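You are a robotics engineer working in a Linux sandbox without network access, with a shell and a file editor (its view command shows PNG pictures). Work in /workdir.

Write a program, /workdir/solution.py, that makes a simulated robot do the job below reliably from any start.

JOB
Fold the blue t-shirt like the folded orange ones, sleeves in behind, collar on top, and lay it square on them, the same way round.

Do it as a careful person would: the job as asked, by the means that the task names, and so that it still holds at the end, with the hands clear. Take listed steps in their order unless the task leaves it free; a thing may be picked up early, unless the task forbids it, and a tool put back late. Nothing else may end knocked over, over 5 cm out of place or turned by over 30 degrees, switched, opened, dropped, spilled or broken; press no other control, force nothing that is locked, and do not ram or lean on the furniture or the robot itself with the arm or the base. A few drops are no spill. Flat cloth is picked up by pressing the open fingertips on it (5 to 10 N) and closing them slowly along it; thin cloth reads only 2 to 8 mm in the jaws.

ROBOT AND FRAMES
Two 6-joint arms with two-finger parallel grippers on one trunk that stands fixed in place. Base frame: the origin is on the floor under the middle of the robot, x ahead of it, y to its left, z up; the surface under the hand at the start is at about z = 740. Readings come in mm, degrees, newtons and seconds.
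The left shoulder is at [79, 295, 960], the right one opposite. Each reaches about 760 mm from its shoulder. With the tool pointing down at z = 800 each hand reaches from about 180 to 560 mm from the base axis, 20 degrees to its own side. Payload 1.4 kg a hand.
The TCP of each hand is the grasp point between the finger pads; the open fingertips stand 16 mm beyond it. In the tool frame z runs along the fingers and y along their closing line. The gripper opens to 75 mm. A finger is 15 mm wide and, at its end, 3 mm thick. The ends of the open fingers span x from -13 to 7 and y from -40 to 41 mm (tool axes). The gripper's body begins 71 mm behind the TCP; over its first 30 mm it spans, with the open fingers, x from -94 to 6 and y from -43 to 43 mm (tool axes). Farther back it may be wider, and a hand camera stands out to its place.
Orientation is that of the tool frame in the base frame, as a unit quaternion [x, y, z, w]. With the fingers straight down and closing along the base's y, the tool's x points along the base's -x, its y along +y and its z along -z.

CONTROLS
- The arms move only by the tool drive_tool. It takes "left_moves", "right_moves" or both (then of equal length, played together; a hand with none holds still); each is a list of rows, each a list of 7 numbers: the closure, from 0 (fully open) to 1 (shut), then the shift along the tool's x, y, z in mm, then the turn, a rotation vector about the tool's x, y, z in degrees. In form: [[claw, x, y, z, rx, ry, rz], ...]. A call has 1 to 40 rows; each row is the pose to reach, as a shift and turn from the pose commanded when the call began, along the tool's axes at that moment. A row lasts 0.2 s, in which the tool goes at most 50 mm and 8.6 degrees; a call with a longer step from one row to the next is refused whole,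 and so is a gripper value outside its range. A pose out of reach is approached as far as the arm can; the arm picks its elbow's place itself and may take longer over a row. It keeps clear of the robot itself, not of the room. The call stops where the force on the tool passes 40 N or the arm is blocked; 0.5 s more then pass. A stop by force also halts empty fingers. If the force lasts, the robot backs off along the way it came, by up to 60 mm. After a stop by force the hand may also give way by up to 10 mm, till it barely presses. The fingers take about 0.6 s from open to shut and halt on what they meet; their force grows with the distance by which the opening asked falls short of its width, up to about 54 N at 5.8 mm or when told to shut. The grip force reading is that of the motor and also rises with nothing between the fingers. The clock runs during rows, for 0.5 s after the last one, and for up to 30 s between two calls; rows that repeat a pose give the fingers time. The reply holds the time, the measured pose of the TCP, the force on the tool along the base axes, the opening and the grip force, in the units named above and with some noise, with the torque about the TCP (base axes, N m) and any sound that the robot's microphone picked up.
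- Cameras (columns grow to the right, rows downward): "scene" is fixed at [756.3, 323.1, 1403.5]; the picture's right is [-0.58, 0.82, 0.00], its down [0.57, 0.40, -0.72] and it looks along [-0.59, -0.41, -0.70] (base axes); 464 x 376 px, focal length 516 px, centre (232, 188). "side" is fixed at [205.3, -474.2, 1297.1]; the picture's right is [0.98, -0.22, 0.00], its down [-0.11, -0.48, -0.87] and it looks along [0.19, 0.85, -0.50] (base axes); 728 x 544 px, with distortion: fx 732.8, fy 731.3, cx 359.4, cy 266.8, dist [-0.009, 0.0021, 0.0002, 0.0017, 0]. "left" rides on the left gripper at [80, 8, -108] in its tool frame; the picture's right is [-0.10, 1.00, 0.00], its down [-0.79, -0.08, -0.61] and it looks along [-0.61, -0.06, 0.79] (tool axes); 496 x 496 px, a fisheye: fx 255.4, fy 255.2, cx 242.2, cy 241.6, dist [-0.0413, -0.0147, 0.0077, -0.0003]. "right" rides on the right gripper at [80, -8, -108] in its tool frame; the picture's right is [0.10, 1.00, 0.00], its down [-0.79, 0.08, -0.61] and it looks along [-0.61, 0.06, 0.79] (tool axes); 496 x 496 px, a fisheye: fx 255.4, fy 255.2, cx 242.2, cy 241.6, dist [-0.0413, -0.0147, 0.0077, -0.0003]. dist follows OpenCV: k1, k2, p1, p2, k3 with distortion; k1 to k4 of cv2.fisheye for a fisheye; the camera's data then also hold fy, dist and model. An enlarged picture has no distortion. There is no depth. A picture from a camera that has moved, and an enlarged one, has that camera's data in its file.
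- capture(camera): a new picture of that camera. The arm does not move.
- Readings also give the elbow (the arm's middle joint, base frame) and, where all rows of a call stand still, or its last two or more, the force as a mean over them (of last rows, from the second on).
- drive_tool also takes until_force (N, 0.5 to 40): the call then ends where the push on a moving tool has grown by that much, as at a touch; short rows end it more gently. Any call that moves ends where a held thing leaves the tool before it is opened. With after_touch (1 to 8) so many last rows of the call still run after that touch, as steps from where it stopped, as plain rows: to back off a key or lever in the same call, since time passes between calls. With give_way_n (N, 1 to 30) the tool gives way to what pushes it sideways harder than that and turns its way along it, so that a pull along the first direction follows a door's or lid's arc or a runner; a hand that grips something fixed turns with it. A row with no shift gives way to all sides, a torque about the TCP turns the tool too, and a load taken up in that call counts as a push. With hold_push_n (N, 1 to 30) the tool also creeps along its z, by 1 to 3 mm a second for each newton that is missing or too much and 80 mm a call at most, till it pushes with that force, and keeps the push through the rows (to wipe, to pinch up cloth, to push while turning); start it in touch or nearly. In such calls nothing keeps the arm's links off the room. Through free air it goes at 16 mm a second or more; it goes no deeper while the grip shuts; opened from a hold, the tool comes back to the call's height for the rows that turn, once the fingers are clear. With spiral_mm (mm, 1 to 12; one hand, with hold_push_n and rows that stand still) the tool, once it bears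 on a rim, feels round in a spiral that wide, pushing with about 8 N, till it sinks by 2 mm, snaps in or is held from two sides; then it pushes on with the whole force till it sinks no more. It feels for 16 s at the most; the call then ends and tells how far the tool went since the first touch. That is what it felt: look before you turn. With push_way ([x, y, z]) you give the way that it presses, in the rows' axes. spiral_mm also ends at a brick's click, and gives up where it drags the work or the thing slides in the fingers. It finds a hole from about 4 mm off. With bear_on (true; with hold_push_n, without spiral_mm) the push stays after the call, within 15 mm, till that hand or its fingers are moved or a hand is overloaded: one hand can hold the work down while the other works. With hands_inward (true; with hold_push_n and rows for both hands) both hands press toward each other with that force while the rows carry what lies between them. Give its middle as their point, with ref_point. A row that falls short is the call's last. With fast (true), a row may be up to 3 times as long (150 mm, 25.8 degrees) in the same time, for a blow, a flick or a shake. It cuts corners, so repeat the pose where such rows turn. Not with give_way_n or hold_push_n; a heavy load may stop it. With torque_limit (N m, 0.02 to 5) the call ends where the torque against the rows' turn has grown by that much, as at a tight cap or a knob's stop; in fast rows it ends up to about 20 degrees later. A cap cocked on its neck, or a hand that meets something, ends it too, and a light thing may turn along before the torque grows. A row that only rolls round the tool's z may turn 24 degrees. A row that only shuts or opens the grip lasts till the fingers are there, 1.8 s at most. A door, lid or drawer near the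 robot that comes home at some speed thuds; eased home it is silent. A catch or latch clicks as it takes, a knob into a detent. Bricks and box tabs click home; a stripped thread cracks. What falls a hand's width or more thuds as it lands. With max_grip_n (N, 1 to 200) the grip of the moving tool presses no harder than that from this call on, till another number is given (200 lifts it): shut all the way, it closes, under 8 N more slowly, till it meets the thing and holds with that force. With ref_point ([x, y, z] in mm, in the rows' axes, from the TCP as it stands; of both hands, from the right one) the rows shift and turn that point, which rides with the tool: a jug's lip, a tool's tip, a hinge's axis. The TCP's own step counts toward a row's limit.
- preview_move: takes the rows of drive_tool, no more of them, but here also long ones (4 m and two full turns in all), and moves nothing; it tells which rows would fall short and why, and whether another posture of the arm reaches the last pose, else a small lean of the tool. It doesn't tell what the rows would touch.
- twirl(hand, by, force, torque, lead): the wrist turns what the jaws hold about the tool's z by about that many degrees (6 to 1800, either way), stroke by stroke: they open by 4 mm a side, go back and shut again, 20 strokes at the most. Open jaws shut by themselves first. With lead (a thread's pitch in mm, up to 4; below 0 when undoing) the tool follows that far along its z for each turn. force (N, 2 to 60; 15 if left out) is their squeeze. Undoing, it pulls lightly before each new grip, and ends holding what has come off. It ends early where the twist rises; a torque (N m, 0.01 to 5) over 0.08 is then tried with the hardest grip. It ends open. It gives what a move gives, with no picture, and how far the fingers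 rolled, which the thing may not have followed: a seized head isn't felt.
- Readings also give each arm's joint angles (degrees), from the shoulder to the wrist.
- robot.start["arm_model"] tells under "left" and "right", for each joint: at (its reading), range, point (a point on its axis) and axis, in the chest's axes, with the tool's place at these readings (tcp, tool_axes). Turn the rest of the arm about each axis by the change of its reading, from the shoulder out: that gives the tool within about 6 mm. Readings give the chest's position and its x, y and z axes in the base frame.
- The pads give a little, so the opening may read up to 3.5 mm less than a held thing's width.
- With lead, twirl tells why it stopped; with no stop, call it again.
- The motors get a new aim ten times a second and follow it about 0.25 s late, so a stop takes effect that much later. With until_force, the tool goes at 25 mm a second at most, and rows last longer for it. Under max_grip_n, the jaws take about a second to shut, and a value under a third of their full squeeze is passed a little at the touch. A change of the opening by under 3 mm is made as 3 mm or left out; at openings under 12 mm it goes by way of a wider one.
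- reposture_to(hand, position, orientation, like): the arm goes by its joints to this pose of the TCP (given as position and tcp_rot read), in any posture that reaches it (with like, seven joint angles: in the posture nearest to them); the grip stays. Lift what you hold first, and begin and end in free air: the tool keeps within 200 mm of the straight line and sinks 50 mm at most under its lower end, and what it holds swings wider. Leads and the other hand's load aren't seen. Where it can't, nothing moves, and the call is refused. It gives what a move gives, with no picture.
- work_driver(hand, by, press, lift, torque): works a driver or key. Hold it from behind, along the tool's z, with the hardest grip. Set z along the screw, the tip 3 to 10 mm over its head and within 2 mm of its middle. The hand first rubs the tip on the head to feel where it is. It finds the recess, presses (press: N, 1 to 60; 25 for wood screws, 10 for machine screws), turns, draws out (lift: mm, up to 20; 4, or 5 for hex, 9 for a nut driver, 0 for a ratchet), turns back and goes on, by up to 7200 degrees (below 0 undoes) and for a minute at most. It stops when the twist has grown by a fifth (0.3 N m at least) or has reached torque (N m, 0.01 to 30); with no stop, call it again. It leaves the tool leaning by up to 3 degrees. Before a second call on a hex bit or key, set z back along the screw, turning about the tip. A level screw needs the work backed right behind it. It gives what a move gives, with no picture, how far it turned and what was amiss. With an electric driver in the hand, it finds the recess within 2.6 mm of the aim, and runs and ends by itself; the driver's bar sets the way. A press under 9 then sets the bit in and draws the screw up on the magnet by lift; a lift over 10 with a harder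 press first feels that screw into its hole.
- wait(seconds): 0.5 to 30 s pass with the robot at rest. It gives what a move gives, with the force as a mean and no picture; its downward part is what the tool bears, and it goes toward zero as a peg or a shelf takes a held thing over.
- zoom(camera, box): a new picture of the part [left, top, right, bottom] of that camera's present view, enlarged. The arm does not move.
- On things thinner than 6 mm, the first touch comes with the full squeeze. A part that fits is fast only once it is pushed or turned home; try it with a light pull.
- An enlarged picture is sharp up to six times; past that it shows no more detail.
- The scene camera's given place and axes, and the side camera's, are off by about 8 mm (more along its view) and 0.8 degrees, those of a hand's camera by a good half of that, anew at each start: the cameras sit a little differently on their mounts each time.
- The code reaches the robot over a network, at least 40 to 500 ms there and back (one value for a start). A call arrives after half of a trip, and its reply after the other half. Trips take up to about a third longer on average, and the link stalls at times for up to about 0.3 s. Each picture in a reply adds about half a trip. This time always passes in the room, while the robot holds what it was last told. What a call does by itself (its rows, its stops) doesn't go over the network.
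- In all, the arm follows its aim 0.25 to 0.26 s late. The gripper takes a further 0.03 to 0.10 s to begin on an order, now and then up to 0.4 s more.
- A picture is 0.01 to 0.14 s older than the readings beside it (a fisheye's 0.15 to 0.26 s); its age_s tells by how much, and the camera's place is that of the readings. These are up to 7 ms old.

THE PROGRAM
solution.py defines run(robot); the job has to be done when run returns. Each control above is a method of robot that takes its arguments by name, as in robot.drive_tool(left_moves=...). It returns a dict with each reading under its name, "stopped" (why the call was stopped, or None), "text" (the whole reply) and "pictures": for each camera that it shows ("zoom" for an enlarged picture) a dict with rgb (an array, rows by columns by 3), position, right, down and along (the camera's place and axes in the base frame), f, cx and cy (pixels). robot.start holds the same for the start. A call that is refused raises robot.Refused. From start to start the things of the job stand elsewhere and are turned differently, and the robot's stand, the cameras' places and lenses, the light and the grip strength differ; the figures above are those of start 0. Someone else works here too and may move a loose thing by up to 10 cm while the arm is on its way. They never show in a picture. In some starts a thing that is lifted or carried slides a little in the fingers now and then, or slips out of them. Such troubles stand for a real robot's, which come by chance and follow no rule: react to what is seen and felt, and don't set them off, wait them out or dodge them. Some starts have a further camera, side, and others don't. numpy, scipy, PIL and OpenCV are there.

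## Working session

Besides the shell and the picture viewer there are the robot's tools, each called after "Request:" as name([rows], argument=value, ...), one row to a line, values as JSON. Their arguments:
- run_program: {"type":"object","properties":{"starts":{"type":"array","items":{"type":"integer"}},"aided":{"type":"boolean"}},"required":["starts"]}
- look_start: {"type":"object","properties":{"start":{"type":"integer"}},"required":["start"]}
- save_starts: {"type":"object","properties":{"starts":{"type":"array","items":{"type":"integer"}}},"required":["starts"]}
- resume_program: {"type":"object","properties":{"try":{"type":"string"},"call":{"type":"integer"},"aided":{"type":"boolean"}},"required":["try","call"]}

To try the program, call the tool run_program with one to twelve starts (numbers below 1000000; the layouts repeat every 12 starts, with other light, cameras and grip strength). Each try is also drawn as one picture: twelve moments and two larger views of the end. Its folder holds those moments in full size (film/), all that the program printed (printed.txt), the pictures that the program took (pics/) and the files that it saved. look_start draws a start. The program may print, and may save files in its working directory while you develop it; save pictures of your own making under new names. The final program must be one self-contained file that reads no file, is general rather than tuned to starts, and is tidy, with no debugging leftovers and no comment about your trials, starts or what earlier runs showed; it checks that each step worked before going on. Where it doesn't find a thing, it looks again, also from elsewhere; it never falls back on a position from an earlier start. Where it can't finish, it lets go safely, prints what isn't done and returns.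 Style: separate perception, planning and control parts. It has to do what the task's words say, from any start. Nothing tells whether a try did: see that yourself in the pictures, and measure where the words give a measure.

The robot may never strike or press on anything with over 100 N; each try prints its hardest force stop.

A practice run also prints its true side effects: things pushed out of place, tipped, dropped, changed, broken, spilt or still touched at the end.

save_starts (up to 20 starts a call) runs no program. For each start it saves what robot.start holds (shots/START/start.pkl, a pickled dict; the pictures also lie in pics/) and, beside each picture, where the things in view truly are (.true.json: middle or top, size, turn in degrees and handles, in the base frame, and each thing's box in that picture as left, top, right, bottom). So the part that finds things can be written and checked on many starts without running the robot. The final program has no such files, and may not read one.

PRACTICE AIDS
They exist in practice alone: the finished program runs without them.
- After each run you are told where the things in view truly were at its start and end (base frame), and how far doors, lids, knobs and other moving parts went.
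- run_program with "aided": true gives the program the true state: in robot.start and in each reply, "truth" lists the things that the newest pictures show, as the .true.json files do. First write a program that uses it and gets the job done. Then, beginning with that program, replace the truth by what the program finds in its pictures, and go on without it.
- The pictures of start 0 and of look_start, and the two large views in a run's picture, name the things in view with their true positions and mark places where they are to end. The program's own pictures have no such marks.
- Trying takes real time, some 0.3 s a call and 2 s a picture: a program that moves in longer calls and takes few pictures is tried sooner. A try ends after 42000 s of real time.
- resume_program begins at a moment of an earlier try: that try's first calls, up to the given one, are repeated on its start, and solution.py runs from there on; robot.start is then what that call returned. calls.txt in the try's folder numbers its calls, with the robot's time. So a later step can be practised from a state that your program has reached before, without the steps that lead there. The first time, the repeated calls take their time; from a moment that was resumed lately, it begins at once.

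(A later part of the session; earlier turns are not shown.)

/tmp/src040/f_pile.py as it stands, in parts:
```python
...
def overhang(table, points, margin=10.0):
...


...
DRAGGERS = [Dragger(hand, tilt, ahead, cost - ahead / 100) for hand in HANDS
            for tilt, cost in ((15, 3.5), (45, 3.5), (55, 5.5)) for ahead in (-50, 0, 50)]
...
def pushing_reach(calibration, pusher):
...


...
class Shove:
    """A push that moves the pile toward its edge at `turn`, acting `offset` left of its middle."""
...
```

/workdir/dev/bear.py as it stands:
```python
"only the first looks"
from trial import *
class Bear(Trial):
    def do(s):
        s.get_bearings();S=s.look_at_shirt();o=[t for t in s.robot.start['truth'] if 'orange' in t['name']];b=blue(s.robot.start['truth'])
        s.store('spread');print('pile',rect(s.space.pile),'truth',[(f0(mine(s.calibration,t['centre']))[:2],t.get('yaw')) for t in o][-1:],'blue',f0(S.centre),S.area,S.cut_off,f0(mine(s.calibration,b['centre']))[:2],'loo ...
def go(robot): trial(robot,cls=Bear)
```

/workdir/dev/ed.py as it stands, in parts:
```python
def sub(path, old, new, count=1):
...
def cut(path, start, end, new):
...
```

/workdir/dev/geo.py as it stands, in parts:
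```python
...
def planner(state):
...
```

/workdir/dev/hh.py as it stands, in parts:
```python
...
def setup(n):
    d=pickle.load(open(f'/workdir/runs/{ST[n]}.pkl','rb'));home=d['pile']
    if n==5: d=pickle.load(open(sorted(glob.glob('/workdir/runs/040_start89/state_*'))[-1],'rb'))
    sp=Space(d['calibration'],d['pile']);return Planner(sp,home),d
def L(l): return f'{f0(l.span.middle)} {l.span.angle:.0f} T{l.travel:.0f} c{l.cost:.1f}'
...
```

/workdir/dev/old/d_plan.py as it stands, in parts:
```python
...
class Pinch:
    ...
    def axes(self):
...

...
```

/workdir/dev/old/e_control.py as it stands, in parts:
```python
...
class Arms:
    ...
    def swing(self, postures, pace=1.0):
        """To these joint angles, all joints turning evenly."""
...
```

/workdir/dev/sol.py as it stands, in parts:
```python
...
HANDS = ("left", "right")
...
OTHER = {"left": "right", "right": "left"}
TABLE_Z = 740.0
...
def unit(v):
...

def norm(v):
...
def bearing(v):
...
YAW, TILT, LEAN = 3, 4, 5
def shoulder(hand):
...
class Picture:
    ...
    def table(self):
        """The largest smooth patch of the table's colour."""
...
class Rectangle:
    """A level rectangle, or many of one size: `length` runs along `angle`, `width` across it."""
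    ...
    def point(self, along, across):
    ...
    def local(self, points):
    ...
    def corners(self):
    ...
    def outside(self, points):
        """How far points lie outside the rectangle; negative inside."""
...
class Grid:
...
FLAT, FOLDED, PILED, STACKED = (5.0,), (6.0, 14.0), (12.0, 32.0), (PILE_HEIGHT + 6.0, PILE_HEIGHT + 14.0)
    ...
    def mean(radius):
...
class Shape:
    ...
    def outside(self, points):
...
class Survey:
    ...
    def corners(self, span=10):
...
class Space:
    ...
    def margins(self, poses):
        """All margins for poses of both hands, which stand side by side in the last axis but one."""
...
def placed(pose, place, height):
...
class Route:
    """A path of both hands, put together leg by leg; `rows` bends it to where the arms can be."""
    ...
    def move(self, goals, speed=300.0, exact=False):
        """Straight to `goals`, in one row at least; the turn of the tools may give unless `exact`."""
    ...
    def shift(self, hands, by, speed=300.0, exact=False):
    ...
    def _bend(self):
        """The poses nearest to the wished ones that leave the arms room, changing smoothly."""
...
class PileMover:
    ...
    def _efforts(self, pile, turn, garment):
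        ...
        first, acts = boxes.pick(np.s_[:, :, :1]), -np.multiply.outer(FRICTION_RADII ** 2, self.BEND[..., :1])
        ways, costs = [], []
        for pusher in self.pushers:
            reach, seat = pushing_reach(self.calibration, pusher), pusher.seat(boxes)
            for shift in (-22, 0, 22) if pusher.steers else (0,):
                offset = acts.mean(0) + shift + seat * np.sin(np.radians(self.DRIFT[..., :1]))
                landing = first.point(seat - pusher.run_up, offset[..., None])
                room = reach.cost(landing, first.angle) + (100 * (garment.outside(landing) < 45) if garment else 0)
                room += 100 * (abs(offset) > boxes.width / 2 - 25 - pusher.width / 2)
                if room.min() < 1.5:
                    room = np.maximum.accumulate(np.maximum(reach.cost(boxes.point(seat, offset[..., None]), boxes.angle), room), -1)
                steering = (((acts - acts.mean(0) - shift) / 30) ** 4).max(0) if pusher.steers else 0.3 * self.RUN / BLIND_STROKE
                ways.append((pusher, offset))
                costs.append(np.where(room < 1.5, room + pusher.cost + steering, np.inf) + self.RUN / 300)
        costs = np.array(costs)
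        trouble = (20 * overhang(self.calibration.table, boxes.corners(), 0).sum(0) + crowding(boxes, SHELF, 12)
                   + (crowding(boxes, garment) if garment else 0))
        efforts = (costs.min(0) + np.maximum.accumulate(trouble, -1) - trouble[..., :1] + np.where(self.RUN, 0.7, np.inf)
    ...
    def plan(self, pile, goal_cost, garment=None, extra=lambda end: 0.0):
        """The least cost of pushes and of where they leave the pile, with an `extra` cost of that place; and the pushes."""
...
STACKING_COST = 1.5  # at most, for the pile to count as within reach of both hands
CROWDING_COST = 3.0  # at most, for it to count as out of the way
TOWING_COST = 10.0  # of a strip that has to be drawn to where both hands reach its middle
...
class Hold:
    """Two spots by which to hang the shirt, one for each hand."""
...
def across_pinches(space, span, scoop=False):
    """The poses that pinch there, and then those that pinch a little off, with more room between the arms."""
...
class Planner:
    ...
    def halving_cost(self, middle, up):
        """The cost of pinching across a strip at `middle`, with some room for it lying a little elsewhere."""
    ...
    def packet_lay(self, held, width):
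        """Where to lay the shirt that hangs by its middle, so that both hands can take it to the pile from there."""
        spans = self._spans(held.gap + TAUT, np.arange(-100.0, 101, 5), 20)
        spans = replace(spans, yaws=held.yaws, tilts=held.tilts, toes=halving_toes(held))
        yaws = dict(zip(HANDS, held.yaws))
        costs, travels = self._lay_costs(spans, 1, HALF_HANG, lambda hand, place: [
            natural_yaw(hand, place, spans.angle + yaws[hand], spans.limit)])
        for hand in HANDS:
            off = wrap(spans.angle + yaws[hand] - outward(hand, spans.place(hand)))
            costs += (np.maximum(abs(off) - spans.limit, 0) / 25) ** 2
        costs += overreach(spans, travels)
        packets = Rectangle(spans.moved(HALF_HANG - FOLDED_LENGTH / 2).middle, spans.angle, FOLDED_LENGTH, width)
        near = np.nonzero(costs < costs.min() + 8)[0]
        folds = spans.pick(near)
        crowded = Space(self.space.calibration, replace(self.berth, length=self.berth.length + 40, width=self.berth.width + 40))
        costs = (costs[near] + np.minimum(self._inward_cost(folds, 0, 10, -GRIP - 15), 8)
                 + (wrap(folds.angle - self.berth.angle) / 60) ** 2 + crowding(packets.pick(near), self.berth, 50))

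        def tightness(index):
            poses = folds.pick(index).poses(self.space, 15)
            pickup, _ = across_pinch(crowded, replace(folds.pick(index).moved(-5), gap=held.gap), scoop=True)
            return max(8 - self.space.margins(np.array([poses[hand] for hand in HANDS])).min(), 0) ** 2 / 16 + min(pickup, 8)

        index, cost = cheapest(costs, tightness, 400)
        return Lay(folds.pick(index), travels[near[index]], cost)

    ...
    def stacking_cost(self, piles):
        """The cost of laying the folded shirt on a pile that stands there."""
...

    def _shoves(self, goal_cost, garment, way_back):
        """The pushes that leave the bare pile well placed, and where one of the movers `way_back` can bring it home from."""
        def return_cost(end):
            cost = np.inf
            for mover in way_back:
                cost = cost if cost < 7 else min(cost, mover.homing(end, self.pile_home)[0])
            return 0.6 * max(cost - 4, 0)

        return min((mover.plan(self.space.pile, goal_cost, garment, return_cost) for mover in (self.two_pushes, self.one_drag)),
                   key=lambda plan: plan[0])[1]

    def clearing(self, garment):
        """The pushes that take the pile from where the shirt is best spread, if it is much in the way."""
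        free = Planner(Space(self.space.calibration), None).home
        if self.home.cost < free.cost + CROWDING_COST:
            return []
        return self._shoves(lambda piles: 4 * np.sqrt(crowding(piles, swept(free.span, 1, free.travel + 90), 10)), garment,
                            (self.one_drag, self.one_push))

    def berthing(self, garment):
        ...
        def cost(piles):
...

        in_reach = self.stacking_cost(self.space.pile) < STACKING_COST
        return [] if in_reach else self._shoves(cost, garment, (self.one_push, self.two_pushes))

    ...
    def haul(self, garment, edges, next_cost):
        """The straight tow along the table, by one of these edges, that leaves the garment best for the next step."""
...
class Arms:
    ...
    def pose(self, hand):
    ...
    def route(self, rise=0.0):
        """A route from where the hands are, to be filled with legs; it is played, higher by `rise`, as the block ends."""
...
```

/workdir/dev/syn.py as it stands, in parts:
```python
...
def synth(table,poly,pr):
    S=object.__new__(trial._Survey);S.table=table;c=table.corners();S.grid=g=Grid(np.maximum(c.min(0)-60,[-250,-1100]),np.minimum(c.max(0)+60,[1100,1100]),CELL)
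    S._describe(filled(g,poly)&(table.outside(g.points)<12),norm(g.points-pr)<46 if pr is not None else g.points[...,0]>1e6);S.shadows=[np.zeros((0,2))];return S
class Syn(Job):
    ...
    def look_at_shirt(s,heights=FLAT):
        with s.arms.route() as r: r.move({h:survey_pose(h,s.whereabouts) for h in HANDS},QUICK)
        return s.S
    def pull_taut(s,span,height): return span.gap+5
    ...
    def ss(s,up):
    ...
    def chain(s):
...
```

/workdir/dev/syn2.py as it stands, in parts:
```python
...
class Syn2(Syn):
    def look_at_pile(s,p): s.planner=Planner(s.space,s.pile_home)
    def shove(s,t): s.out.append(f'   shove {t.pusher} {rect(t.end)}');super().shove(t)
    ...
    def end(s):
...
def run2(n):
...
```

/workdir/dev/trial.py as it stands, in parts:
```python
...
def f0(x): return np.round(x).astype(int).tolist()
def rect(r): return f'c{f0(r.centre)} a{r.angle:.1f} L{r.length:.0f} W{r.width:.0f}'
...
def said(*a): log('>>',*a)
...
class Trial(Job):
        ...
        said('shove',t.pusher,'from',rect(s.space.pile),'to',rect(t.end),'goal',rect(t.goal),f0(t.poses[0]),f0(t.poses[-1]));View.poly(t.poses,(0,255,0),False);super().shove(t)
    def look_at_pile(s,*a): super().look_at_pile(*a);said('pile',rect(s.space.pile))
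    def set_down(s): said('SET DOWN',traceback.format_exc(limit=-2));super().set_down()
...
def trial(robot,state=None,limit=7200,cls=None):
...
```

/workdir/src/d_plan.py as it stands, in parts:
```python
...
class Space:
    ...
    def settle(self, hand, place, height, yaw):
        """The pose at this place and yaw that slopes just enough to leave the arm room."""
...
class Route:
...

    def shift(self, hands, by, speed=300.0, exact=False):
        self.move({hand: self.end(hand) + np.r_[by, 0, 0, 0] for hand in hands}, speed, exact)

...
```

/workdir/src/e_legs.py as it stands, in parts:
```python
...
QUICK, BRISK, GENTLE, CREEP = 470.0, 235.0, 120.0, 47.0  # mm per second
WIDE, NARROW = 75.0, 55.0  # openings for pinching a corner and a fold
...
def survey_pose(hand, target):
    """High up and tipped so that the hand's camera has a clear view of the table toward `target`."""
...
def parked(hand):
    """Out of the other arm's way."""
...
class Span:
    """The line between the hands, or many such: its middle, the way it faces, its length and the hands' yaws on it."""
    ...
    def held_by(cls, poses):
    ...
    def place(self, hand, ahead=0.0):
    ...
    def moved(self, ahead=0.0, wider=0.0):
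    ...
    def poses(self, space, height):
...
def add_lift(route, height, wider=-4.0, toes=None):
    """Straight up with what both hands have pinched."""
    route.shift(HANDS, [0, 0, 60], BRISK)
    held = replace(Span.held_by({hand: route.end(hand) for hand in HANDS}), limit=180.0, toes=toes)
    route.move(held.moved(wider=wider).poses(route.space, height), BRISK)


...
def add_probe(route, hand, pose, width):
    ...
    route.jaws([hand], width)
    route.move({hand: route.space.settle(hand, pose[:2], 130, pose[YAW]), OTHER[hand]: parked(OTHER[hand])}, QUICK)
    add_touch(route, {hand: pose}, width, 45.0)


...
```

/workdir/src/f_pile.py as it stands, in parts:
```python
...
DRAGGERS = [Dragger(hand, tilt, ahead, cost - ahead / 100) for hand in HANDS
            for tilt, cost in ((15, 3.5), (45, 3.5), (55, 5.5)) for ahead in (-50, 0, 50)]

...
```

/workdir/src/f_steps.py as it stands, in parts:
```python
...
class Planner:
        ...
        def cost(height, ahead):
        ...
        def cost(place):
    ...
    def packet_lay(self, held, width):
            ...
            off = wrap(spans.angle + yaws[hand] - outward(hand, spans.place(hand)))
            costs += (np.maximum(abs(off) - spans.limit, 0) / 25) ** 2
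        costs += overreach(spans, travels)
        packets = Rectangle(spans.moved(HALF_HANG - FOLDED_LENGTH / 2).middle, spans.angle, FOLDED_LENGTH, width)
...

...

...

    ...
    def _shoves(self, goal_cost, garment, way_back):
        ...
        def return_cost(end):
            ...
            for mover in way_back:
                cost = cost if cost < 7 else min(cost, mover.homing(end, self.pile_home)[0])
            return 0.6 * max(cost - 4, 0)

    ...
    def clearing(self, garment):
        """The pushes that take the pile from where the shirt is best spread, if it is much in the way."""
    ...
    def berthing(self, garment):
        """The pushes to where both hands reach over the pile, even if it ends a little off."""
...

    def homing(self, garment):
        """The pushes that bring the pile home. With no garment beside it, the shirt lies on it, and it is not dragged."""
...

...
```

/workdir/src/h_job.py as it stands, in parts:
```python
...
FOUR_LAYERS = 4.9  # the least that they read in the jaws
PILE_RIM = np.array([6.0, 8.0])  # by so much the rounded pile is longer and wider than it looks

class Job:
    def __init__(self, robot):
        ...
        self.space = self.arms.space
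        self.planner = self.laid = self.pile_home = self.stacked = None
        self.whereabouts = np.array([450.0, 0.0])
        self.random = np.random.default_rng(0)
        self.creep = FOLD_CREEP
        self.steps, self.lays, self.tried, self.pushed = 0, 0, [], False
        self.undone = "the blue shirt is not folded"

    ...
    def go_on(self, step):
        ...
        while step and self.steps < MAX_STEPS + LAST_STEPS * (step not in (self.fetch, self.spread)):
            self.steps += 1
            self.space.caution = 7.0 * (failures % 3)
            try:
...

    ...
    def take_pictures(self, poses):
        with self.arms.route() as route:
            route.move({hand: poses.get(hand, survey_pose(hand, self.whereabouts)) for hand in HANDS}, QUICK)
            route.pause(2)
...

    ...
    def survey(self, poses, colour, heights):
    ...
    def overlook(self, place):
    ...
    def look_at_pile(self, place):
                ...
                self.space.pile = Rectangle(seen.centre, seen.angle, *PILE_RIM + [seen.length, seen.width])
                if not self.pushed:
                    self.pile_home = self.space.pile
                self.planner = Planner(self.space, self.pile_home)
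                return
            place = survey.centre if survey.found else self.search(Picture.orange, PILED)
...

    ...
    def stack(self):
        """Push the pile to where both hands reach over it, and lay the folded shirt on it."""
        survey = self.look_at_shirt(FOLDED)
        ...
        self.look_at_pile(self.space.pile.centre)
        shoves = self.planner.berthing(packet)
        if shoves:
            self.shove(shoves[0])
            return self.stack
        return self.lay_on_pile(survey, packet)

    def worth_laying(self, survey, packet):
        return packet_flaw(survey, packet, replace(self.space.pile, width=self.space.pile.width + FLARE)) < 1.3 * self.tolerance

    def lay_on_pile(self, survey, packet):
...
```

```bash
cd /workdir/dev; export OMP_NUM_THREADS=1; cat > /tmp/e.py <<'EOF'
from ed import *
sub('f_steps.py','''    def homing(self, garment):''','''    def squaring(self, slip):
        """The drag that takes the pile's upper shirt back by as much as it has slipped, in the pile's axes."""
        pile = self.space.pile
        dragger = min((dragger for dragger in DRAGGERS if not dragger.ahead), key=lambda dragger: dragger.cost + dragger.tilt / 100
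                      + pushing_reach(self.space.calibration, dragger).cost([pile.centre, pile.point(*-2 * slip)], 0.0).sum())
        return Shove(pile, 0, dragger, 0.0, bearing(-slip), 0.0, norm(slip) - 6)

    def homing(self, garment):''')
sub('f_steps.py','''            costs += (np.maximum(abs(off) - spans.limit, 0) / 25) ** 2
''','''            costs += (np.maximum(abs(off) - spans.limit, 0) / 25) ** 2 + 14 * overhang(self.table, spans.place(hand, -NARROW), 28)
''')
sub('h_job.py','''                if not self.pushed:
                    self.pile_home = self.space.pile
''','''                if not self.pushed:
                    self.pile_home, self.print_home = self.space.pile, seen.local(survey.print_centre)
                self.slip = 2 * (seen.local(survey.print_centre) - self.print_home)
''')
sub('h_job.py','''        self.planner = self.laid = self.pile_home = self.stacked = None
''','''        self.planner = self.laid = self.stacked = None
        self.pile_home = self.print_home = self.slip = None
''')
sub('h_job.py','self.steps, self.lays, self.tried, self.pushed = 0, 0, [], False','self.steps, self.lays, self.squarings, self.tried, self.pushed = 0, 0, 0, [], False')
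sub('h_job.py','''        shoves = self.planner.berthing(packet)
        if shoves:
            self.shove(shoves[0])
            return self.stack
        return self.lay_on_pile(survey, packet)''','''        shoves = self.planner.berthing(packet)
        if shoves:
            self.shove(shoves[0])
        elif norm(self.slip) > MOST_SLIP + 2 * self.squarings:
            self.squarings += 1
            self.shove(self.planner.squaring(self.slip))
        else:
            return self.lay_on_pile(survey, packet)
        return self.stack''')
sub('h_job.py','"""Push the pile to where both hands reach over it, and lay the folded shirt on it."""','"""Push the pile to where both hands reach over it, square it up and lay the folded shirt on it."""')
sub('h_job.py','PILE_RIM = ','MOST_SLIP = 12.0  # of the upper orange shirt on the lower\nPILE_RIM = ')
sub('h_job.py','            self.steps += 1\n','            self.steps += 0.4 if step in (self.stack, self.restore) else 1\n')
sub('e_legs.py','''    route.shift(HANDS, [0, 0, 60], BRISK)
    held = replace(Span.held_by({hand: route.end(hand) for hand in HANDS}), limit=180.0, toes=toes)
    route.move(held.moved(wider=wider).poses(route.space, height), BRISK)''','''    held = replace(Span.held_by({hand: route.end(hand) for hand in HANDS}), limit=180.0, toes=toes).moved(wider=wider)
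    route.move({hand: placed(route.end(hand), held.place(hand), route.end(hand)[2] - TABLE_Z + 60) for hand in HANDS}, BRISK)
    route.move(held.poses(route.space, height), BRISK)''')
sub('f_pile.py','((15, 3.5), (45, 3.5), (55, 5.5))','((15, 4.5), (45, 4.5), (55, 6.5))')
sub('f_steps.py','''                cost = cost if cost < 7 else min(cost, mover.homing(end, self.pile_home)[0])''','''                cost = cost if cost < 8 else min(cost, mover.homing(end, self.pile_home)[0])''')
sub('/workdir/dev/trial.py',"said('pile',rect(s.space.pile))","said('pile',rect(s.space.pile),'slip',f0(s.slip))")
sub('/workdir/dev/syn2.py',"def look_at_pile(s,p): ","def look_at_pile(s,p): s.slip=np.array([3.,20. if s.squarings==0 else 0]);")
sub('/workdir/dev/hh.py',"040_start89/state_*'))[-1],'rb'))","040_start89/state_*'))[-1],'rb'));d['pile']=replace(d['pile'],width=220)")
EOF
PYTHONPATH=. python3 /tmp/e.py && python3 build.py; cat > /tmp/t.py <<'EOF'
import sys;sys.path.insert(0,'/workdir/dev')
from hh import *
P,d=setup(101);t=time.time();print([(s.pusher,rect(s.goal)) for s in P.clearing(Rectangle(np.array([396,267.]),130,270,180))],time.time()-t)
EOF
python3 /tmp/t.py & time python3 syn2.py 4 5 8 3 | sed 's/Pusher(hand=//; s/, cost=[0-9.]*)//'
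```

```text
[(Dragger(hand='right', tilt=45, ahead=0, cost=4.5), 'c[721, -190] a30.9 L242 W220')] 27.671266794204712
== 4
  fold [340, -200] -5 T360 c4.9
   pinch [[477, -6, -92, 20], [477, -430, -92, 0]] skews [-2, 2]
  packet [480, -80] 40 T234 c3.8
   pinch [[360, -229, -10, 45], [480, -239, 0, -5]] skews [-5, -5]
   shove 'right', width=75.0, tilt=-14, lean=0 c[400, -310] a10.9 L255 W223
   shove Dragger(hand='right', tilt=15, ahead=0 c[400, -324] a10.9 L255 W223
   pinch [[432, -20, -44, 45], [512, -130, 111, 20]] skews [10, 15]
   shove 'right', width=75.0, tilt=-14, lean=0 c[165, -571] a-74.3 L255 W223
   shove 'right', width=75.0, tilt=-14, lean=0 c[106, -588] a-74.4 L255 W223
  None False 112s
== 5
  fold [340, 200] 5 T360 c2.5
   pinch [[464, 419, 95, 0], [487, -6, 95, 20]] skews [1, -1]
  packet [320, 280] -5 T234 c1.7
   pinch [[476, 235, 0, -5], [357, 224, 15, 40]] skews [-5, -10]
   shove Dragger(hand='right', tilt=45, ahead=50 c[663, -151] a44.2 L239 W220
   shove Dragger(hand='right', tilt=45, ahead=50 c[595, -81] a44.2 L239 W220
   shove Dragger(hand='right', tilt=45, ahead=0 c[603, -93] a44.2 L239 W220
   pinch [[320, 339, -78, 25], [312, 201, 72, 40]] skews [15, 15]
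   shove 'right', width=0, tilt=-12, lean=22 c[634, -24] a51.0 L239 W220
   shove 'right', width=0, tilt=-12, lean=22 c[662, 45] a50.9 L239 W220
  None True 310s
== 8
  fold [340, -200] -5 T360 c2.5
   pinch [[488, -25, -88, 25], [442, -450, 82, 0]] skews [8, 2]
  packet [440, -40] 45 T234 c2.3
   pinch [[350, -234, -16, 40], [469, -246, -1, -5]] skews [-10, -5]
  hem 4.8 up-0 gap 202 [[622, 47, 14, 40], [486, -102, -87, 0]] lay [660, -180] 20 T-480 c1.8
   pinch [[622, 47, 14, 40], [486, -102, -87, 0]] skews [-34, -45]
  None False 75s
== 3
  fold [340, 100] 10 T360 c1.7
   pinch [[466, 319, -79, 0], [536, -103, 91, 25]] skews [1, 9]
  packet [340, 160] -5 T234 c0.8
  packet [340, 200] -5 T234 c0.7
   pinch [[469, 131, 4, -5], [341, 109, 9, 25]] skews [-5, 0]
   shove 'right', width=75.0, tilt=-14, lean=0 c[420, -188] a3.9 L247 W217
   shove Dragger(hand='right', tilt=15, ahead=0 c[418, -202] a3.9 L247 W217
   pinch [[334, 271, -82, 20], [316, 132, 73, 40]] skews [15, 10]
   shove 'right', width=75.0, tilt=-14, lean=0 c[420, -337] a-2.3 L247 W217
  None False 115s
real	5m10.869s
user	9m40.147s
sys	0m27.054s
```

```bash
cd /workdir/dev; export OMP_NUM_THREADS=1; cat > /tmp/e.py <<'EOF'
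from ed import *
cut('f_steps.py','''    def _shoves(self''','''    def clearing(''','''    def _return_cost(self, pile, movers):
        """Nothing if one of these movers brings the pile home with ease, even from a little farther off."""
        pile, cost = replace(pile, centre=pile.centre + 12 * unit(pile.centre - self.pile_home.centre)), np.inf
        for mover in movers:
            cost = cost if cost < 8 else min(cost, mover.homing(pile, self.pile_home)[0])
        return 0.6 * max(cost - 4, 0)

    def _shoves(self, goal_cost, garment, way_back):
        """The pushes that leave the bare pile well placed, and where one of the movers `way_back` can bring it home from."""
        plans = [mover.plan(self.space.pile, goal_cost, garment, lambda end: self._return_cost(end, way_back))
                 for mover in (self.two_pushes, self.one_drag)]
        return min(plans, key=lambda plan: plan[0])[1]

''')
sub('f_steps.py','''        in_reach = self.stacking_cost(self.space.pile) < STACKING_COST
        return [] if in_reach else self._shoves(cost, garment, (self.one_push, self.two_pushes))''','''        pile, way_back = self.space.pile, (self.one_push, self.two_pushes)
        if self.stacking_cost(pile) < STACKING_COST and self._return_cost(pile, way_back) < RETURN_COST:
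            return []
        return self._shoves(cost, garment, way_back)''')
sub('f_steps.py','CROWDING_COST = 3.0','RETURN_COST = 4.0  # at most, for its way home to count as open\nCROWDING_COST = 3.0')
sub('f_steps.py','''        near = np.nonzero(costs < costs.min() + 8)[0]''','''        costs += 5 * overhang(self.table, packets.corners(), 0).sum(0)
        near = np.nonzero(costs < costs.min() + 8)[0]''')
sub('f_pile.py','''                room += 100 * (abs(offset) > boxes.width / 2 - 25 - pusher.width / 2)
''','''                room += 100 * (abs(offset) > boxes.width / 2 - 25 - pusher.width / 2) + 100 * (self.calibration.table.outside(landing) > -8)
''')
sub('/workdir/dev/syn.py','(table.outside(g.points)<12)','(table.outside(g.points)<20)')
EOF
PYTHONPATH=. python3 /tmp/e.py && python3 build.py; grep -n "def unit" -A3 sol.py; time python3 syn2.py 5 8 | sed 's/Pusher(hand=//; s/, cost=[0-9.]*)//'
```

```text
29:def unit(v):
30-    v = np.asarray(v, float)
31-    return v / np.maximum(np.linalg.norm(v, axis=-1, keepdims=True), 1e-9)
32-
NO ROOM point 7/27 R4 -1.7 [[261, 236, 1107, -17, 33, 0], [140, -341, 1028, -41, 35, 9]] from [[250, 175, 1107, -33, 30, 0], [249, -172, 1107, 34, 31, -1]] to [[280, 359, 1107, 15, 31, 0], [-80, -679, 740, -211, -12, 10]]
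== 5
  fold [340, 200] 5 T360 c2.5
   pinch [[464, 418, 95, 0], [487, -6, 95, 20]] skews [1, -1]
  packet [320, 280] -10 T234 c1.3
   pinch [[476, 236, 0, -5], [357, 224, 15, 40]] skews [-5, -10]
   shove Dragger(hand='right', tilt=45, ahead=50 c[667, -154] a44.4 L239 W220
   shove Dragger(hand='right', tilt=45, ahead=50 c[592, -81] a34.9 L239 W220
   shove Dragger(hand='left', tilt=45, ahead=50 c[530, 4] a25.3 L239 W220
   shove Dragger(hand='left', tilt=45, ahead=0 c[534, -10] a25.3 L239 W220
   pinch [[327, 339, -83, 25], [307, 202, 67, 40]] skews [15, 15]
   shove 'right', width=0, tilt=-12, lean=22 c[512, 46] a17.2 L239 W220
   shove 'left', width=75.0, tilt=-14, lean=0 c[599, 72] a29.4 L239 W220
  None False 233s
== 8
  fold [340, -200] -5 T360 c2.5
   pinch [[488, -25, -88, 25], [442, -450, 82, 0]] skews [8, 2]
  packet [420, -60] 45 T234 c1.4
   pinch [[350, -235, -16, 40], [469, -246, -1, -5]] skews [-10, -5]
   shove 'right', width=0, tilt=-12, lean=10 c[217, -686] a0.0 L247 W225
Traceback (most recent call last):
  File "/workdir/dev/sol.py", line 2222, in route
    self.play([replace(row, poses=lifted(row.poses, rise)) for row in route.rows()])
                                                                      ~~~~~~~~~~^^
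  File "/workdir/dev/trial.py", line 117, in rows
    try: return _rows(s)
                ~~~~~^^^
  File "/workdir/dev/sol.py", line 1083, in rows
    raise Unreachable("the arms have no room for this move")
sol.Unreachable: the arms have no room for this move
 99s
real	3m53.274s
user	5m21.107s
sys	0m9.283s
```

```bash
cd /workdir/dev; export OMP_NUM_THREADS=1; cat > /tmp/e.py <<'EOF'
from ed import *
sub('d_plan.py','''    def shift(self, hands, by''','''    def swing(self, goals, speed):
        """To `goals` in arcs round the shoulders."""
        halfway = {hand: (self.end(hand) + goal) / 2 for hand, goal in goals.items()}
        for hand, goal in goals.items():
            outs = np.array([self.end(hand)[:2], goal[:2]]) - shoulder(hand)[:2]
            halfway[hand][:2] = shoulder(hand)[:2] + norm(outs).mean() * unit(unit(outs).sum(0))
        self.move(halfway, speed)
        self.move(goals, speed)

    def shift(self, hands, by''')
sub('e_legs.py','    route.move({hand: route.space.settle(hand, pose[:2], 130, pose[YAW]), OTHER[hand]: parked(OTHER[hand])}, QUICK)','    route.swing({hand: route.space.settle(hand, pose[:2], 130, pose[YAW]), OTHER[hand]: parked(OTHER[hand])}, QUICK)')
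sub('h_job.py','route.move({hand: poses.get(hand, survey_pose','route.swing({hand: poses.get(hand, survey_pose')
sub('/workdir/dev/syn2.py',"def look_at_pile(s,p): ","def look_at_pile(s,p): s.take_pictures(s.overlook(p));")
sub('/workdir/dev/syn.py',"        with s.arms.route() as r: r.move({h:survey_pose(h,s.whereabouts) for h in HANDS},QUICK)\n","        s.take_pictures(s.overlook(s.whereabouts) if heights==STACKED else {})\n")
EOF
PYTHONPATH=. python3 /tmp/e.py && python3 build.py; time python3 syn2.py 8 116 | sed 's/Pusher(hand=//; s/, cost=[0-9.]*)//'
```

```text
== 8
  fold [340, -200] -5 T360 c2.5
   pinch [[488, -25, -88, 25], [442, -450, 82, 0]] skews [8, 2]
  packet [420, -60] 45 T234 c1.4
   pinch [[350, -235, -16, 40], [469, -246, -1, -5]] skews [-10, -5]
   shove 'right', width=0, tilt=-12, lean=10 c[217, -686] a0.0 L247 W225
   shove 'right', width=0, tilt=-12, lean=10 c[300, -640] a21.6 L247 W225
   shove Dragger(hand='right', tilt=15, ahead=50 c[301, -543] a12.8 L247 W225
   shove 'right', width=75.0, tilt=-8, lean=0 c[213, -560] a33.2 L247 W225
   shove 'right', width=75.0, tilt=-14, lean=0 c[335, -428] a49.6 L247 W225
   shove 'right', width=0, tilt=-12, lean=10 c[376, -357] a34.6 L247 W225
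   shove 'right', width=75.0, tilt=-14, lean=0 c[439, -316] a31.2 L247 W225
   shove Dragger(hand='right', tilt=15, ahead=0 c[444, -329] a31.2 L247 W225
   shove 'right', width=0, tilt=-12, lean=10 c[448, -426] a9.0 L247 W225
   shove 'right', width=0, tilt=-12, lean=10 c[409, -517] a-18.0 L247 W225
   shove 'right', width=0, tilt=-12, lean=22 c[399, -412] a-8.1 L247 W225
   shove 'right', width=75.0, tilt=-14, lean=0 c[202, -605] a-59.5 L247 W225
   shove 'right', width=75.0, tilt=-14, lean=0 c[99, -691] a-40.8 L247 W225
  None False 425s
== 116
  fold [340, -200] -5 T360 c2.4
   pinch [[483, -5, -93, 25], [471, -430, 87, 0]] skews [-2, 2]
   TOW
Traceback (most recent call last):
  File "/workdir/dev/syn2.py", line 16, in end
    P.packet_lay=pl;assert s.halve()==s.stack
                           ~~~~~~~^^
  File "/workdir/dev/sol.py", line 2548, in halve
    self.tow(self.planner.haul(strip, (0, 180), lambda moved: self.planner.halving_cost(moved.centre, moved.angle)))
    ~~~~~~~~^^^^^^^^^^^^^^^^^^^^^^^^^^^^^^^^^^^^^^^^^^^^^^^^^^^^^^^^^^^^^^^^^^^^^^^^^^^^^^^^^^^^^^^^^^^^^^^^^^^^^^^^
  File "/workdir/dev/syn2.py", line 6, in tow
    def tow(s,t): s.out.append('   TOW');raise Failure('tow')
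                                         ^^^^^^^^^^^^^^^^^^^^
sol.Failure: tow
 22s
real	7m5.113s
user	7m19.566s
sys	0m7.024s
```

```bash
cd /workdir/dev; export OMP_NUM_THREADS=1; cat > /tmp/t.py <<'EOF'
import sys;sys.path.insert(0,'/workdir/dev')
from hh import *
def one(n):
    P,d=setup(n);c=P.collar_hand;l=P.lay(Hold("fold",hang=WING_HANG+TOP_FOLD,collar=c),425,1);rng=np.random.default_rng(1);out=[f'{n} {L(l)}'];bad=0
    for k in range(40):
        e=rng.normal(0,[12,9,2.5,6]);B=Rectangle(l.span.moved(73).middle+e[:2],l.span.angle+90*SIDE[c]+e[2],467,184+e[3])
        if not next(across_pinches(P.space,Span(B.centre,B.angle,B.width-68)),None):
            bad+=1
            if bad<4:
                try: t=P.haul(replace(B,centre=B.point(12,0)),(0,180),lambda m:P.halving_cost(m.centre,m.angle));r=(t.hand,[(f0(p),round(float(w))) for p,h,w in t.stops[::4]])
                except Failure as x: r=x
                out.append(f'   {f0(e)} {r}')
    return '\n'.join(out)+f'\n   bad {bad}/40'
from multiprocessing import Pool
with Pool(2) as p:
    for x in p.imap(one,[116,4,100,3]): print(x)
EOF
time python3 /tmp/t.py
```

```text
116 [340, -200] -5 T360 c2.4
   [-33, -17, 0, -3] ('left', [([401, -6], 85), ([557, 42], 60)])
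   bad 1/40
4 [340, -200] -5 T360 c4.9
   bad 0/40
100 [340, -200] -5 T360 c4.6
   [-33, -17, 0, -3] the edge of the shirt is out of reach
   bad 1/40
3 [340, 100] 10 T360 c1.7
   bad 0/40
real	1m1.587s
user	1m31.678s
sys	0m6.988s
```

```bash
cd /workdir/dev; export OMP_NUM_THREADS=1; cat > why.py <<'EOF'
import sol,numpy as np
from trial import f0
def possible(s):
    least,P=s._bend()
    if least<=.5:
        m=s.space.margins(P);m[~np.array(s.slack).any((1,2))]=9;k,j=np.unravel_index(m.argmin(),m.shape)
        print(f"  impossible {k}/{len(P)} {[h+n for h in 'LR' for n in ('1','2','3','4','5','6','body','below')][j] if j<16 else 'arms'} {least:.1f} {f0(P[k])}")
    return least>.5
sol.Route.possible=possible
EOF
cat > /tmp/t.py <<'EOF'
import sys;sys.path.insert(0,'/workdir/dev')
from syn2 import *
import why
print(np.random.default_rng(116).normal(0,1,6));print(run2(116)[:200])
J=Syn(100,4);J.ss(0);J.chain();print('\n'.join(J.out))
EOF
time python3 /tmp/t.py
```

```text
[-0.6  0.   1.  -1.7 -0.1  1.3]
== 116
  fold [340, -200] -5 T360 c2.4
   pinch [[483, -5, -93, 25], [471, -430, 87, 0]] skews [-2, 2]
   TOW
Traceback (most recent call last):
  File "/workdir/dev/syn2.py", line 16, in end
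    P.pa
== 100
  hem 2.6 up-0 gap 290 [[540, -121, -65, 40], [583, -408, -37, 15]] lay [640, -200] 25 T-480 c3.1
  seam 2.0 up-1 gap 373 [[222, -262, -131, 45], [549, -84, 29, 25]] lay [340, -320] 15 T368 c1.4
  seam 1.5 up-1 gap 403 [[562, -59, -68, 40], [643, -454, -58, 40]] lay [540, -260] 30 T-418 c1.8
  fold 0.1 up-1 gap 422 [[248, -201, -58, 15], [471, -559, -58, 5]] lay [340, -200] -5 T364 c5.0
real	0m54.891s
user	0m52.336s
sys	0m2.380s
```

```bash
cd /workdir; cp dev/sol.py dev/sol042.py
cat > solution.py <<'EOF'
import sys; sys.path.insert(0,'/workdir/dev')
def run(robot):
    import trial; trial.trial(robot,limit=9000)
EOF
```

```text
(no output)
```

Request:
run_program(starts=[124,136,125,137,128,140,120,121,122,127,131,126], aided=true)

```text
start 124: the program ran to its end; ended at 1041 s after 703 calls; force stops 0; side effects: none; picture: runs/042_start124/film.png
truly, at the start (base frame, mm): blue t-shirt middle [459.0, -356.0, 766.0], its own corners (two of the hem, then the upper outer ends) [[419.0, -313.0, 746.0], [472.0, -321.0, 742.0], [431.0, -377.0, 741.0], [596.0, -305.0, 747.0]], the middle of its top edge [509.0, -381.0, 742.0], 20% lying open; folded orange t-shirt middle [141.0, -578.0, 771.0], turned -158.0 degrees; folded orange t-shirt middle [146.0, -572.0, 750.0], turned -161.0 degrees
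truly, at the end (base frame, mm): blue t-shirt middle [431.0, -282.0, 752.0], its own corners (two of the hem, then the upper outer ends) [[623.0, -134.0, 742.0], [590.0, -270.0, 742.0], [460.0, -415.0, 750.0], [367.0, -144.0, 761.0]], the middle of its top edge [273.0, -303.0, 766.0], 49% lying open; folded orange t-shirt middle [146.0, -572.0, 750.0], turned -161.0 degrees; folded orange t-shirt middle [141.0, -578.0, 771.0], turned -158.0 degrees
42 steps ['>> TIMEOUT\n']

start 136: the program ran to its end; ended at 1343 s after 832 calls; force stops 5, the hardest at 70 N; side effects: ct pile was pushed out of place; picture: runs/042_start136/film.png
truly, at the start (base frame, mm): blue t-shirt middle [459.0, -356.0, 766.0], its own corners (two of the hem, then the upper outer ends) [[419.0, -313.0, 746.0], [472.0, -321.0, 742.0], [431.0, -377.0, 741.0], [596.0, -305.0, 747.0]], the middle of its top edge [509.0, -381.0, 742.0], 20% lying open; folded orange t-shirt middle [141.0, -578.0, 771.0], turned -158.0 degrees; folded orange t-shirt middle [146.0, -572.0, 750.0], turned -161.0 degrees
truly, at the end (base frame, mm): blue t-shirt middle [571.0, -26.0, 754.0], its own corners (two of the hem, then the upper outer ends) [[610.0, 98.0, 745.0], [688.0, -44.0, 753.0], [612.0, 17.0, 756.0], [607.0, 2.0, 745.0]], the middle of its top edge [683.0, 31.0, 742.0], 30% lying open; folded orange t-shirt middle [326.0, -346.0, 771.0], turned -68.0 degrees; folded orange t-shirt middle [335.0, -347.0, 750.0], turned -56.0 degrees
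49 steps ['>> TIMEOUT\n']

start 125: the program ran to its end; ended at 1345 s after 857 calls; force stops 0; side effects: ct pile was pushed out of place; picture: runs/042_start125/film.png
truly, at the start (base frame, mm): blue t-shirt middle [392.0, 265.0, 766.0], its own corners (two of the hem, then the upper outer ends) [[383.0, 206.0, 746.0], [357.0, 253.0, 742.0], [425.0, 256.0, 741.0], [266.0, 339.0, 747.0]], the middle of its top edge [380.0, 319.0, 742.0], 20% lying open; folded orange t-shirt middle [611.0, 74.0, 771.0], turned -58.0 degrees; folded orange t-shirt middle [609.0, 73.0, 750.0], turned -61.0 degrees
truly, at the end (base frame, mm): blue t-shirt middle [381.0, 207.0, 754.0], its own corners (two of the hem, then the upper outer ends) [[482.0, 260.0, 742.0], [475.0, 145.0, 748.0], [455.0, 208.0, 755.0], [422.0, 194.0, 751.0]], the middle of its top edge [506.0, 219.0, 742.0], 30% lying open
61 steps ['>> TIMEOUT\n']

start 137: the program ran to its end; ended at 1440 s after 1104 calls; force stops 0; side effects: ct pile was pushed out of place; picture: runs/042_start137/film.png
truly, at the start (base frame, mm): blue t-shirt middle [392.0, 265.0, 766.0], its own corners (two of the hem, then the upper outer ends) [[383.0, 206.0, 746.0], [357.0, 253.0, 742.0], [425.0, 256.0, 741.0], [266.0, 339.0, 747.0]], the middle of its top edge [380.0, 319.0, 742.0], 20% lying open; folded orange t-shirt middle [611.0, 74.0, 771.0], turned -58.0 degrees; folded orange t-shirt middle [609.0, 73.0, 750.0], turned -61.0 degrees
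truly, at the end (base frame, mm): blue t-shirt middle [403.0, 401.0, 757.0], its own corners (two of the hem, then the upper outer ends) [[401.0, 493.0, 786.0], [263.0, 220.0, 758.0], [330.0, 431.0, 777.0], [544.0, 405.0, 751.0]], the middle of its top edge [406.0, 469.0, 759.0], 29% lying open
72 steps ['>> TIMEOUT\n']

start 128: the program ran to its end; ended at 1167 s after 742 calls; force stops 3, the hardest at 62 N; side effects: none; picture: runs/042_start128/film.png
truly, at the start (base frame, mm): blue t-shirt middle [281.0, -335.0, 766.0], its own corners (two of the hem, then the upper outer ends) [[235.0, -296.0, 746.0], [289.0, -298.0, 742.0], [256.0, -359.0, 741.0], [410.0, -266.0, 747.0]], the middle of its top edge [333.0, -352.0, 742.0], 20% lying open; folded orange t-shirt middle [109.0, -698.0, 771.0], turned -122.0 degrees; folded orange t-shirt middle [115.0, -691.0, 750.0], turned -125.0 degrees
truly, at the end (base frame, mm): blue t-shirt middle [358.0, -201.0, 749.0], its own corners (two of the hem, then the upper outer ends) [[551.0, -359.0, 742.0], [323.0, -478.0, 750.0], [295.0, -236.0, 761.0], [475.0, -26.0, 751.0]], the middle of its top edge [275.0, -11.0, 705.0], 61% lying open; folded orange t-shirt middle [159.0, -686.0, 771.0], turned -121.0 degrees; folded orange t-shirt middle [135.0, -680.0, 750.0], turned -132.0 degrees
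44 steps ['>> TIMEOUT\n']

start 140: the program ran to its end; ended at 1430 s after 802 calls; force stops 0; side effects: ct pile was pushed out of place; picture: runs/042_start140/film.png
truly, at the start (base frame, mm): blue t-shirt middle [281.0, -335.0, 766.0], its own corners (two of the hem, then the upper outer ends) [[235.0, -296.0, 746.0], [289.0, -298.0, 742.0], [256.0, -359.0, 741.0], [410.0, -266.0, 747.0]], the middle of its top edge [333.0, -352.0, 742.0], 20% lying open; folded orange t-shirt middle [109.0, -698.0, 771.0], turned -122.0 degrees; folded orange t-shirt middle [115.0, -691.0, 750.0], turned -125.0 degrees
truly, at the end (base frame, mm): blue t-shirt middle [420.0, -200.0, 749.0], its own corners (two of the hem, then the upper outer ends) [[353.0, -458.0, 746.0], [651.0, -334.0, 750.0], [616.0, -110.0, 746.0], [296.0, -137.0, 741.0]], the middle of its top edge [356.0, -201.0, 742.0], 61% lying open; folded orange t-shirt middle [555.0, -618.0, 771.0], turned -92.0 degrees; folded orange t-shirt middle [557.0, -617.0, 750.0], turned -94.0 degrees
56 steps ['>> TIMEOUT\n']

start 120: the program ran to its end; ended at 317 s after 182 calls; force stops 0; side effects: none; picture: runs/042_start120/film.png
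truly, at the start (base frame, mm): blue t-shirt middle [490.0, 77.0, 766.0], its own corners (two of the hem, then the upper outer ends) [[435.0, 53.0, 746.0], [461.0, 101.0, 742.0], [500.0, 44.0, 741.0], [486.0, 223.0, 747.0]], the middle of its top edge [529.0, 116.0, 742.0], 20% lying open; folded orange t-shirt middle [560.0, -316.0, 771.0], turned -92.0 degrees; folded orange t-shirt middle [557.0, -315.0, 750.0], turned -95.0 degrees
truly, at the end (base frame, mm): blue t-shirt middle [558.0, -319.0, 794.0], its own corners (two of the hem, then the upper outer ends) [[643.0, -277.0, 800.0], [671.0, -352.0, 789.0], [613.0, -303.0, 786.0], [618.0, -359.0, 799.0]], the middle of its top edge [684.0, -322.0, 783.0], 29% lying open; folded orange t-shirt middle [567.0, -318.0, 771.0], turned -89.0 degrees
12 steps ['>> DONE None False\n']

start 121: the program ran to its end; ended at 394 s after 196 calls; force stops 0; side effects: none; picture: runs/042_start121/film.png
truly, at the start (base frame, mm): blue t-shirt middle [498.0, 130.0, 766.0], its own corners (two of the hem, then the upper outer ends) [[442.0, 109.0, 746.0], [471.0, 155.0, 742.0], [507.0, 96.0, 741.0], [504.0, 276.0, 747.0]], the middle of its top edge [540.0, 166.0, 742.0], 20% lying open; folded orange t-shirt middle [450.0, -377.0, 771.0], turned -80.0 degrees; folded orange t-shirt middle [450.0, -367.0, 750.0], turned -83.0 degrees
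truly, at the end (base frame, mm): blue t-shirt middle [441.0, -367.0, 793.0], its own corners (two of the hem, then the upper outer ends) [[530.0, -311.0, 791.0], [550.0, -408.0, 790.0], [498.0, -339.0, 786.0], [500.0, -395.0, 797.0]], the middle of its top edge [564.0, -341.0, 783.0], 29% lying open; folded orange t-shirt middle [462.0, -361.0, 771.0], turned -81.0 degrees; folded orange t-shirt middle [463.0, -355.0, 750.0], turned -83.0 degrees
13 steps ['>> DONE None False\n']

start 122: the program ran to its end; ended at 638 s after 332 calls; force stops 0; side effects: none; picture: runs/042_start122/film.png
truly, at the start (base frame, mm): blue t-shirt middle [445.0, -49.0, 766.0], its own corners (two of the hem, then the upper outer ends) [[386.0, -50.0, 746.0], [428.0, -17.0, 742.0], [442.0, -84.0, 741.0], [498.0, 87.0, 747.0]], the middle of its top edge [497.0, -29.0, 742.0], 20% lying open; folded orange t-shirt middle [494.0, -412.0, 771.0], turned -107.0 degrees; folded orange t-shirt middle [492.0, -409.0, 750.0], turned -110.0 degrees
truly, at the end (base frame, mm): blue t-shirt middle [481.0, -400.0, 795.0], its own corners (two of the hem, then the upper outer ends) [[584.0, -382.0, 789.0], [563.0, -508.0, 784.0], [531.0, -409.0, 787.0], [565.0, -432.0, 797.0]], the middle of its top edge [591.0, -445.0, 783.0], 27% lying open; folded orange t-shirt middle [490.0, -411.0, 771.0], turned -104.0 degrees; folded orange t-shirt middle [487.0, -413.0, 750.0], turned -107.0 degrees
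24 steps ['>> DONE None False\n']

start 127: the program ran to its end; ended at 704 s after 402 calls; force stops 0; side effects: none; picture: runs/042_start127/film.png
truly, at the start (base frame, mm): blue t-shirt middle [427.0, 49.0, 766.0], its own corners (two of the hem, then the upper outer ends) [[373.0, 24.0, 746.0], [397.0, 72.0, 742.0], [438.0, 16.0, 741.0], [419.0, 195.0, 747.0]], the middle of its top edge [465.0, 89.0, 742.0], 20% lying open; folded orange t-shirt middle [416.0, -426.0, 771.0], turned -103.0 degrees; folded orange t-shirt middle [415.0, -426.0, 750.0], turned -106.0 degrees
truly, at the end (base frame, mm): blue t-shirt middle [419.0, -417.0, 792.0], its own corners (two of the hem, then the upper outer ends) [[501.0, -452.0, 788.0], [553.0, -486.0, 790.0], [495.0, -423.0, 792.0], [469.0, -406.0, 787.0]], the middle of its top edge [520.0, -447.0, 792.0], 28% lying open; folded orange t-shirt middle [436.0, -417.0, 771.0], turned -102.0 degrees; folded orange t-shirt middle [433.0, -421.0, 750.0], turned -104.0 degrees
27 steps ['>> DONE None False\n']

start 131: the program ran to its end; ended at 438 s after 240 calls; force stops 0; side effects: none; picture: runs/042_start131/film.png
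truly, at the start (base frame, mm): blue t-shirt middle [500.0, 82.0, 766.0], its own corners (two of the hem, then the upper outer ends) [[446.0, 57.0, 746.0], [470.0, 105.0, 742.0], [511.0, 49.0, 741.0], [493.0, 228.0, 747.0]], the middle of its top edge [539.0, 122.0, 742.0], 20% lying open; folded orange t-shirt middle [569.0, -292.0, 771.0], turned -111.0 degrees; folded orange t-shirt middle [568.0, -286.0, 750.0], turned -114.0 degrees
truly, at the end (base frame, mm): blue t-shirt middle [560.0, -248.0, 794.0], its own corners (two of the hem, then the upper outer ends) [[681.0, -253.0, 790.0], [626.0, -371.0, 792.0], [630.0, -273.0, 799.0], [581.0, -280.0, 789.0]], the middle of its top edge [667.0, -299.0, 784.0], 28% lying open; folded orange t-shirt middle [566.0, -258.0, 771.0], turned -120.0 degrees; folded orange t-shirt middle [565.0, -251.0, 750.0], turned -123.0 degrees
18 steps ['>> DONE None False\n']

start 126: the program ran to its end; ended at 451 s after 280 calls; force stops 0; side effects: none; picture: runs/042_start126/film.png
truly, at the start (base frame, mm): blue t-shirt middle [551.0, -87.0, 766.0], its own corners (two of the hem, then the upper outer ends) [[498.0, -113.0, 746.0], [521.0, -65.0, 742.0], [563.0, -120.0, 741.0], [541.0, 59.0, 747.0]], the middle of its top edge [589.0, -46.0, 742.0], 20% lying open; folded orange t-shirt middle [536.0, -462.0, 771.0], turned -105.0 degrees; folded orange t-shirt middle [534.0, -460.0, 750.0], turned -108.0 degrees
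truly, at the end (base frame, mm): blue t-shirt middle [533.0, -468.0, 795.0], its own corners (two of the hem, then the upper outer ends) [[635.0, -459.0, 794.0], [649.0, -554.0, 786.0], [571.0, -476.0, 793.0], [585.0, -500.0, 805.0]], the middle of its top edge [651.0, -469.0, 786.0], 28% lying open; folded orange t-shirt middle [540.0, -466.0, 771.0], turned -99.0 degrees; folded orange t-shirt middle [538.0, -472.0, 750.0], turned -102.0 degrees
18 steps ['>> DONE None False\n']
```

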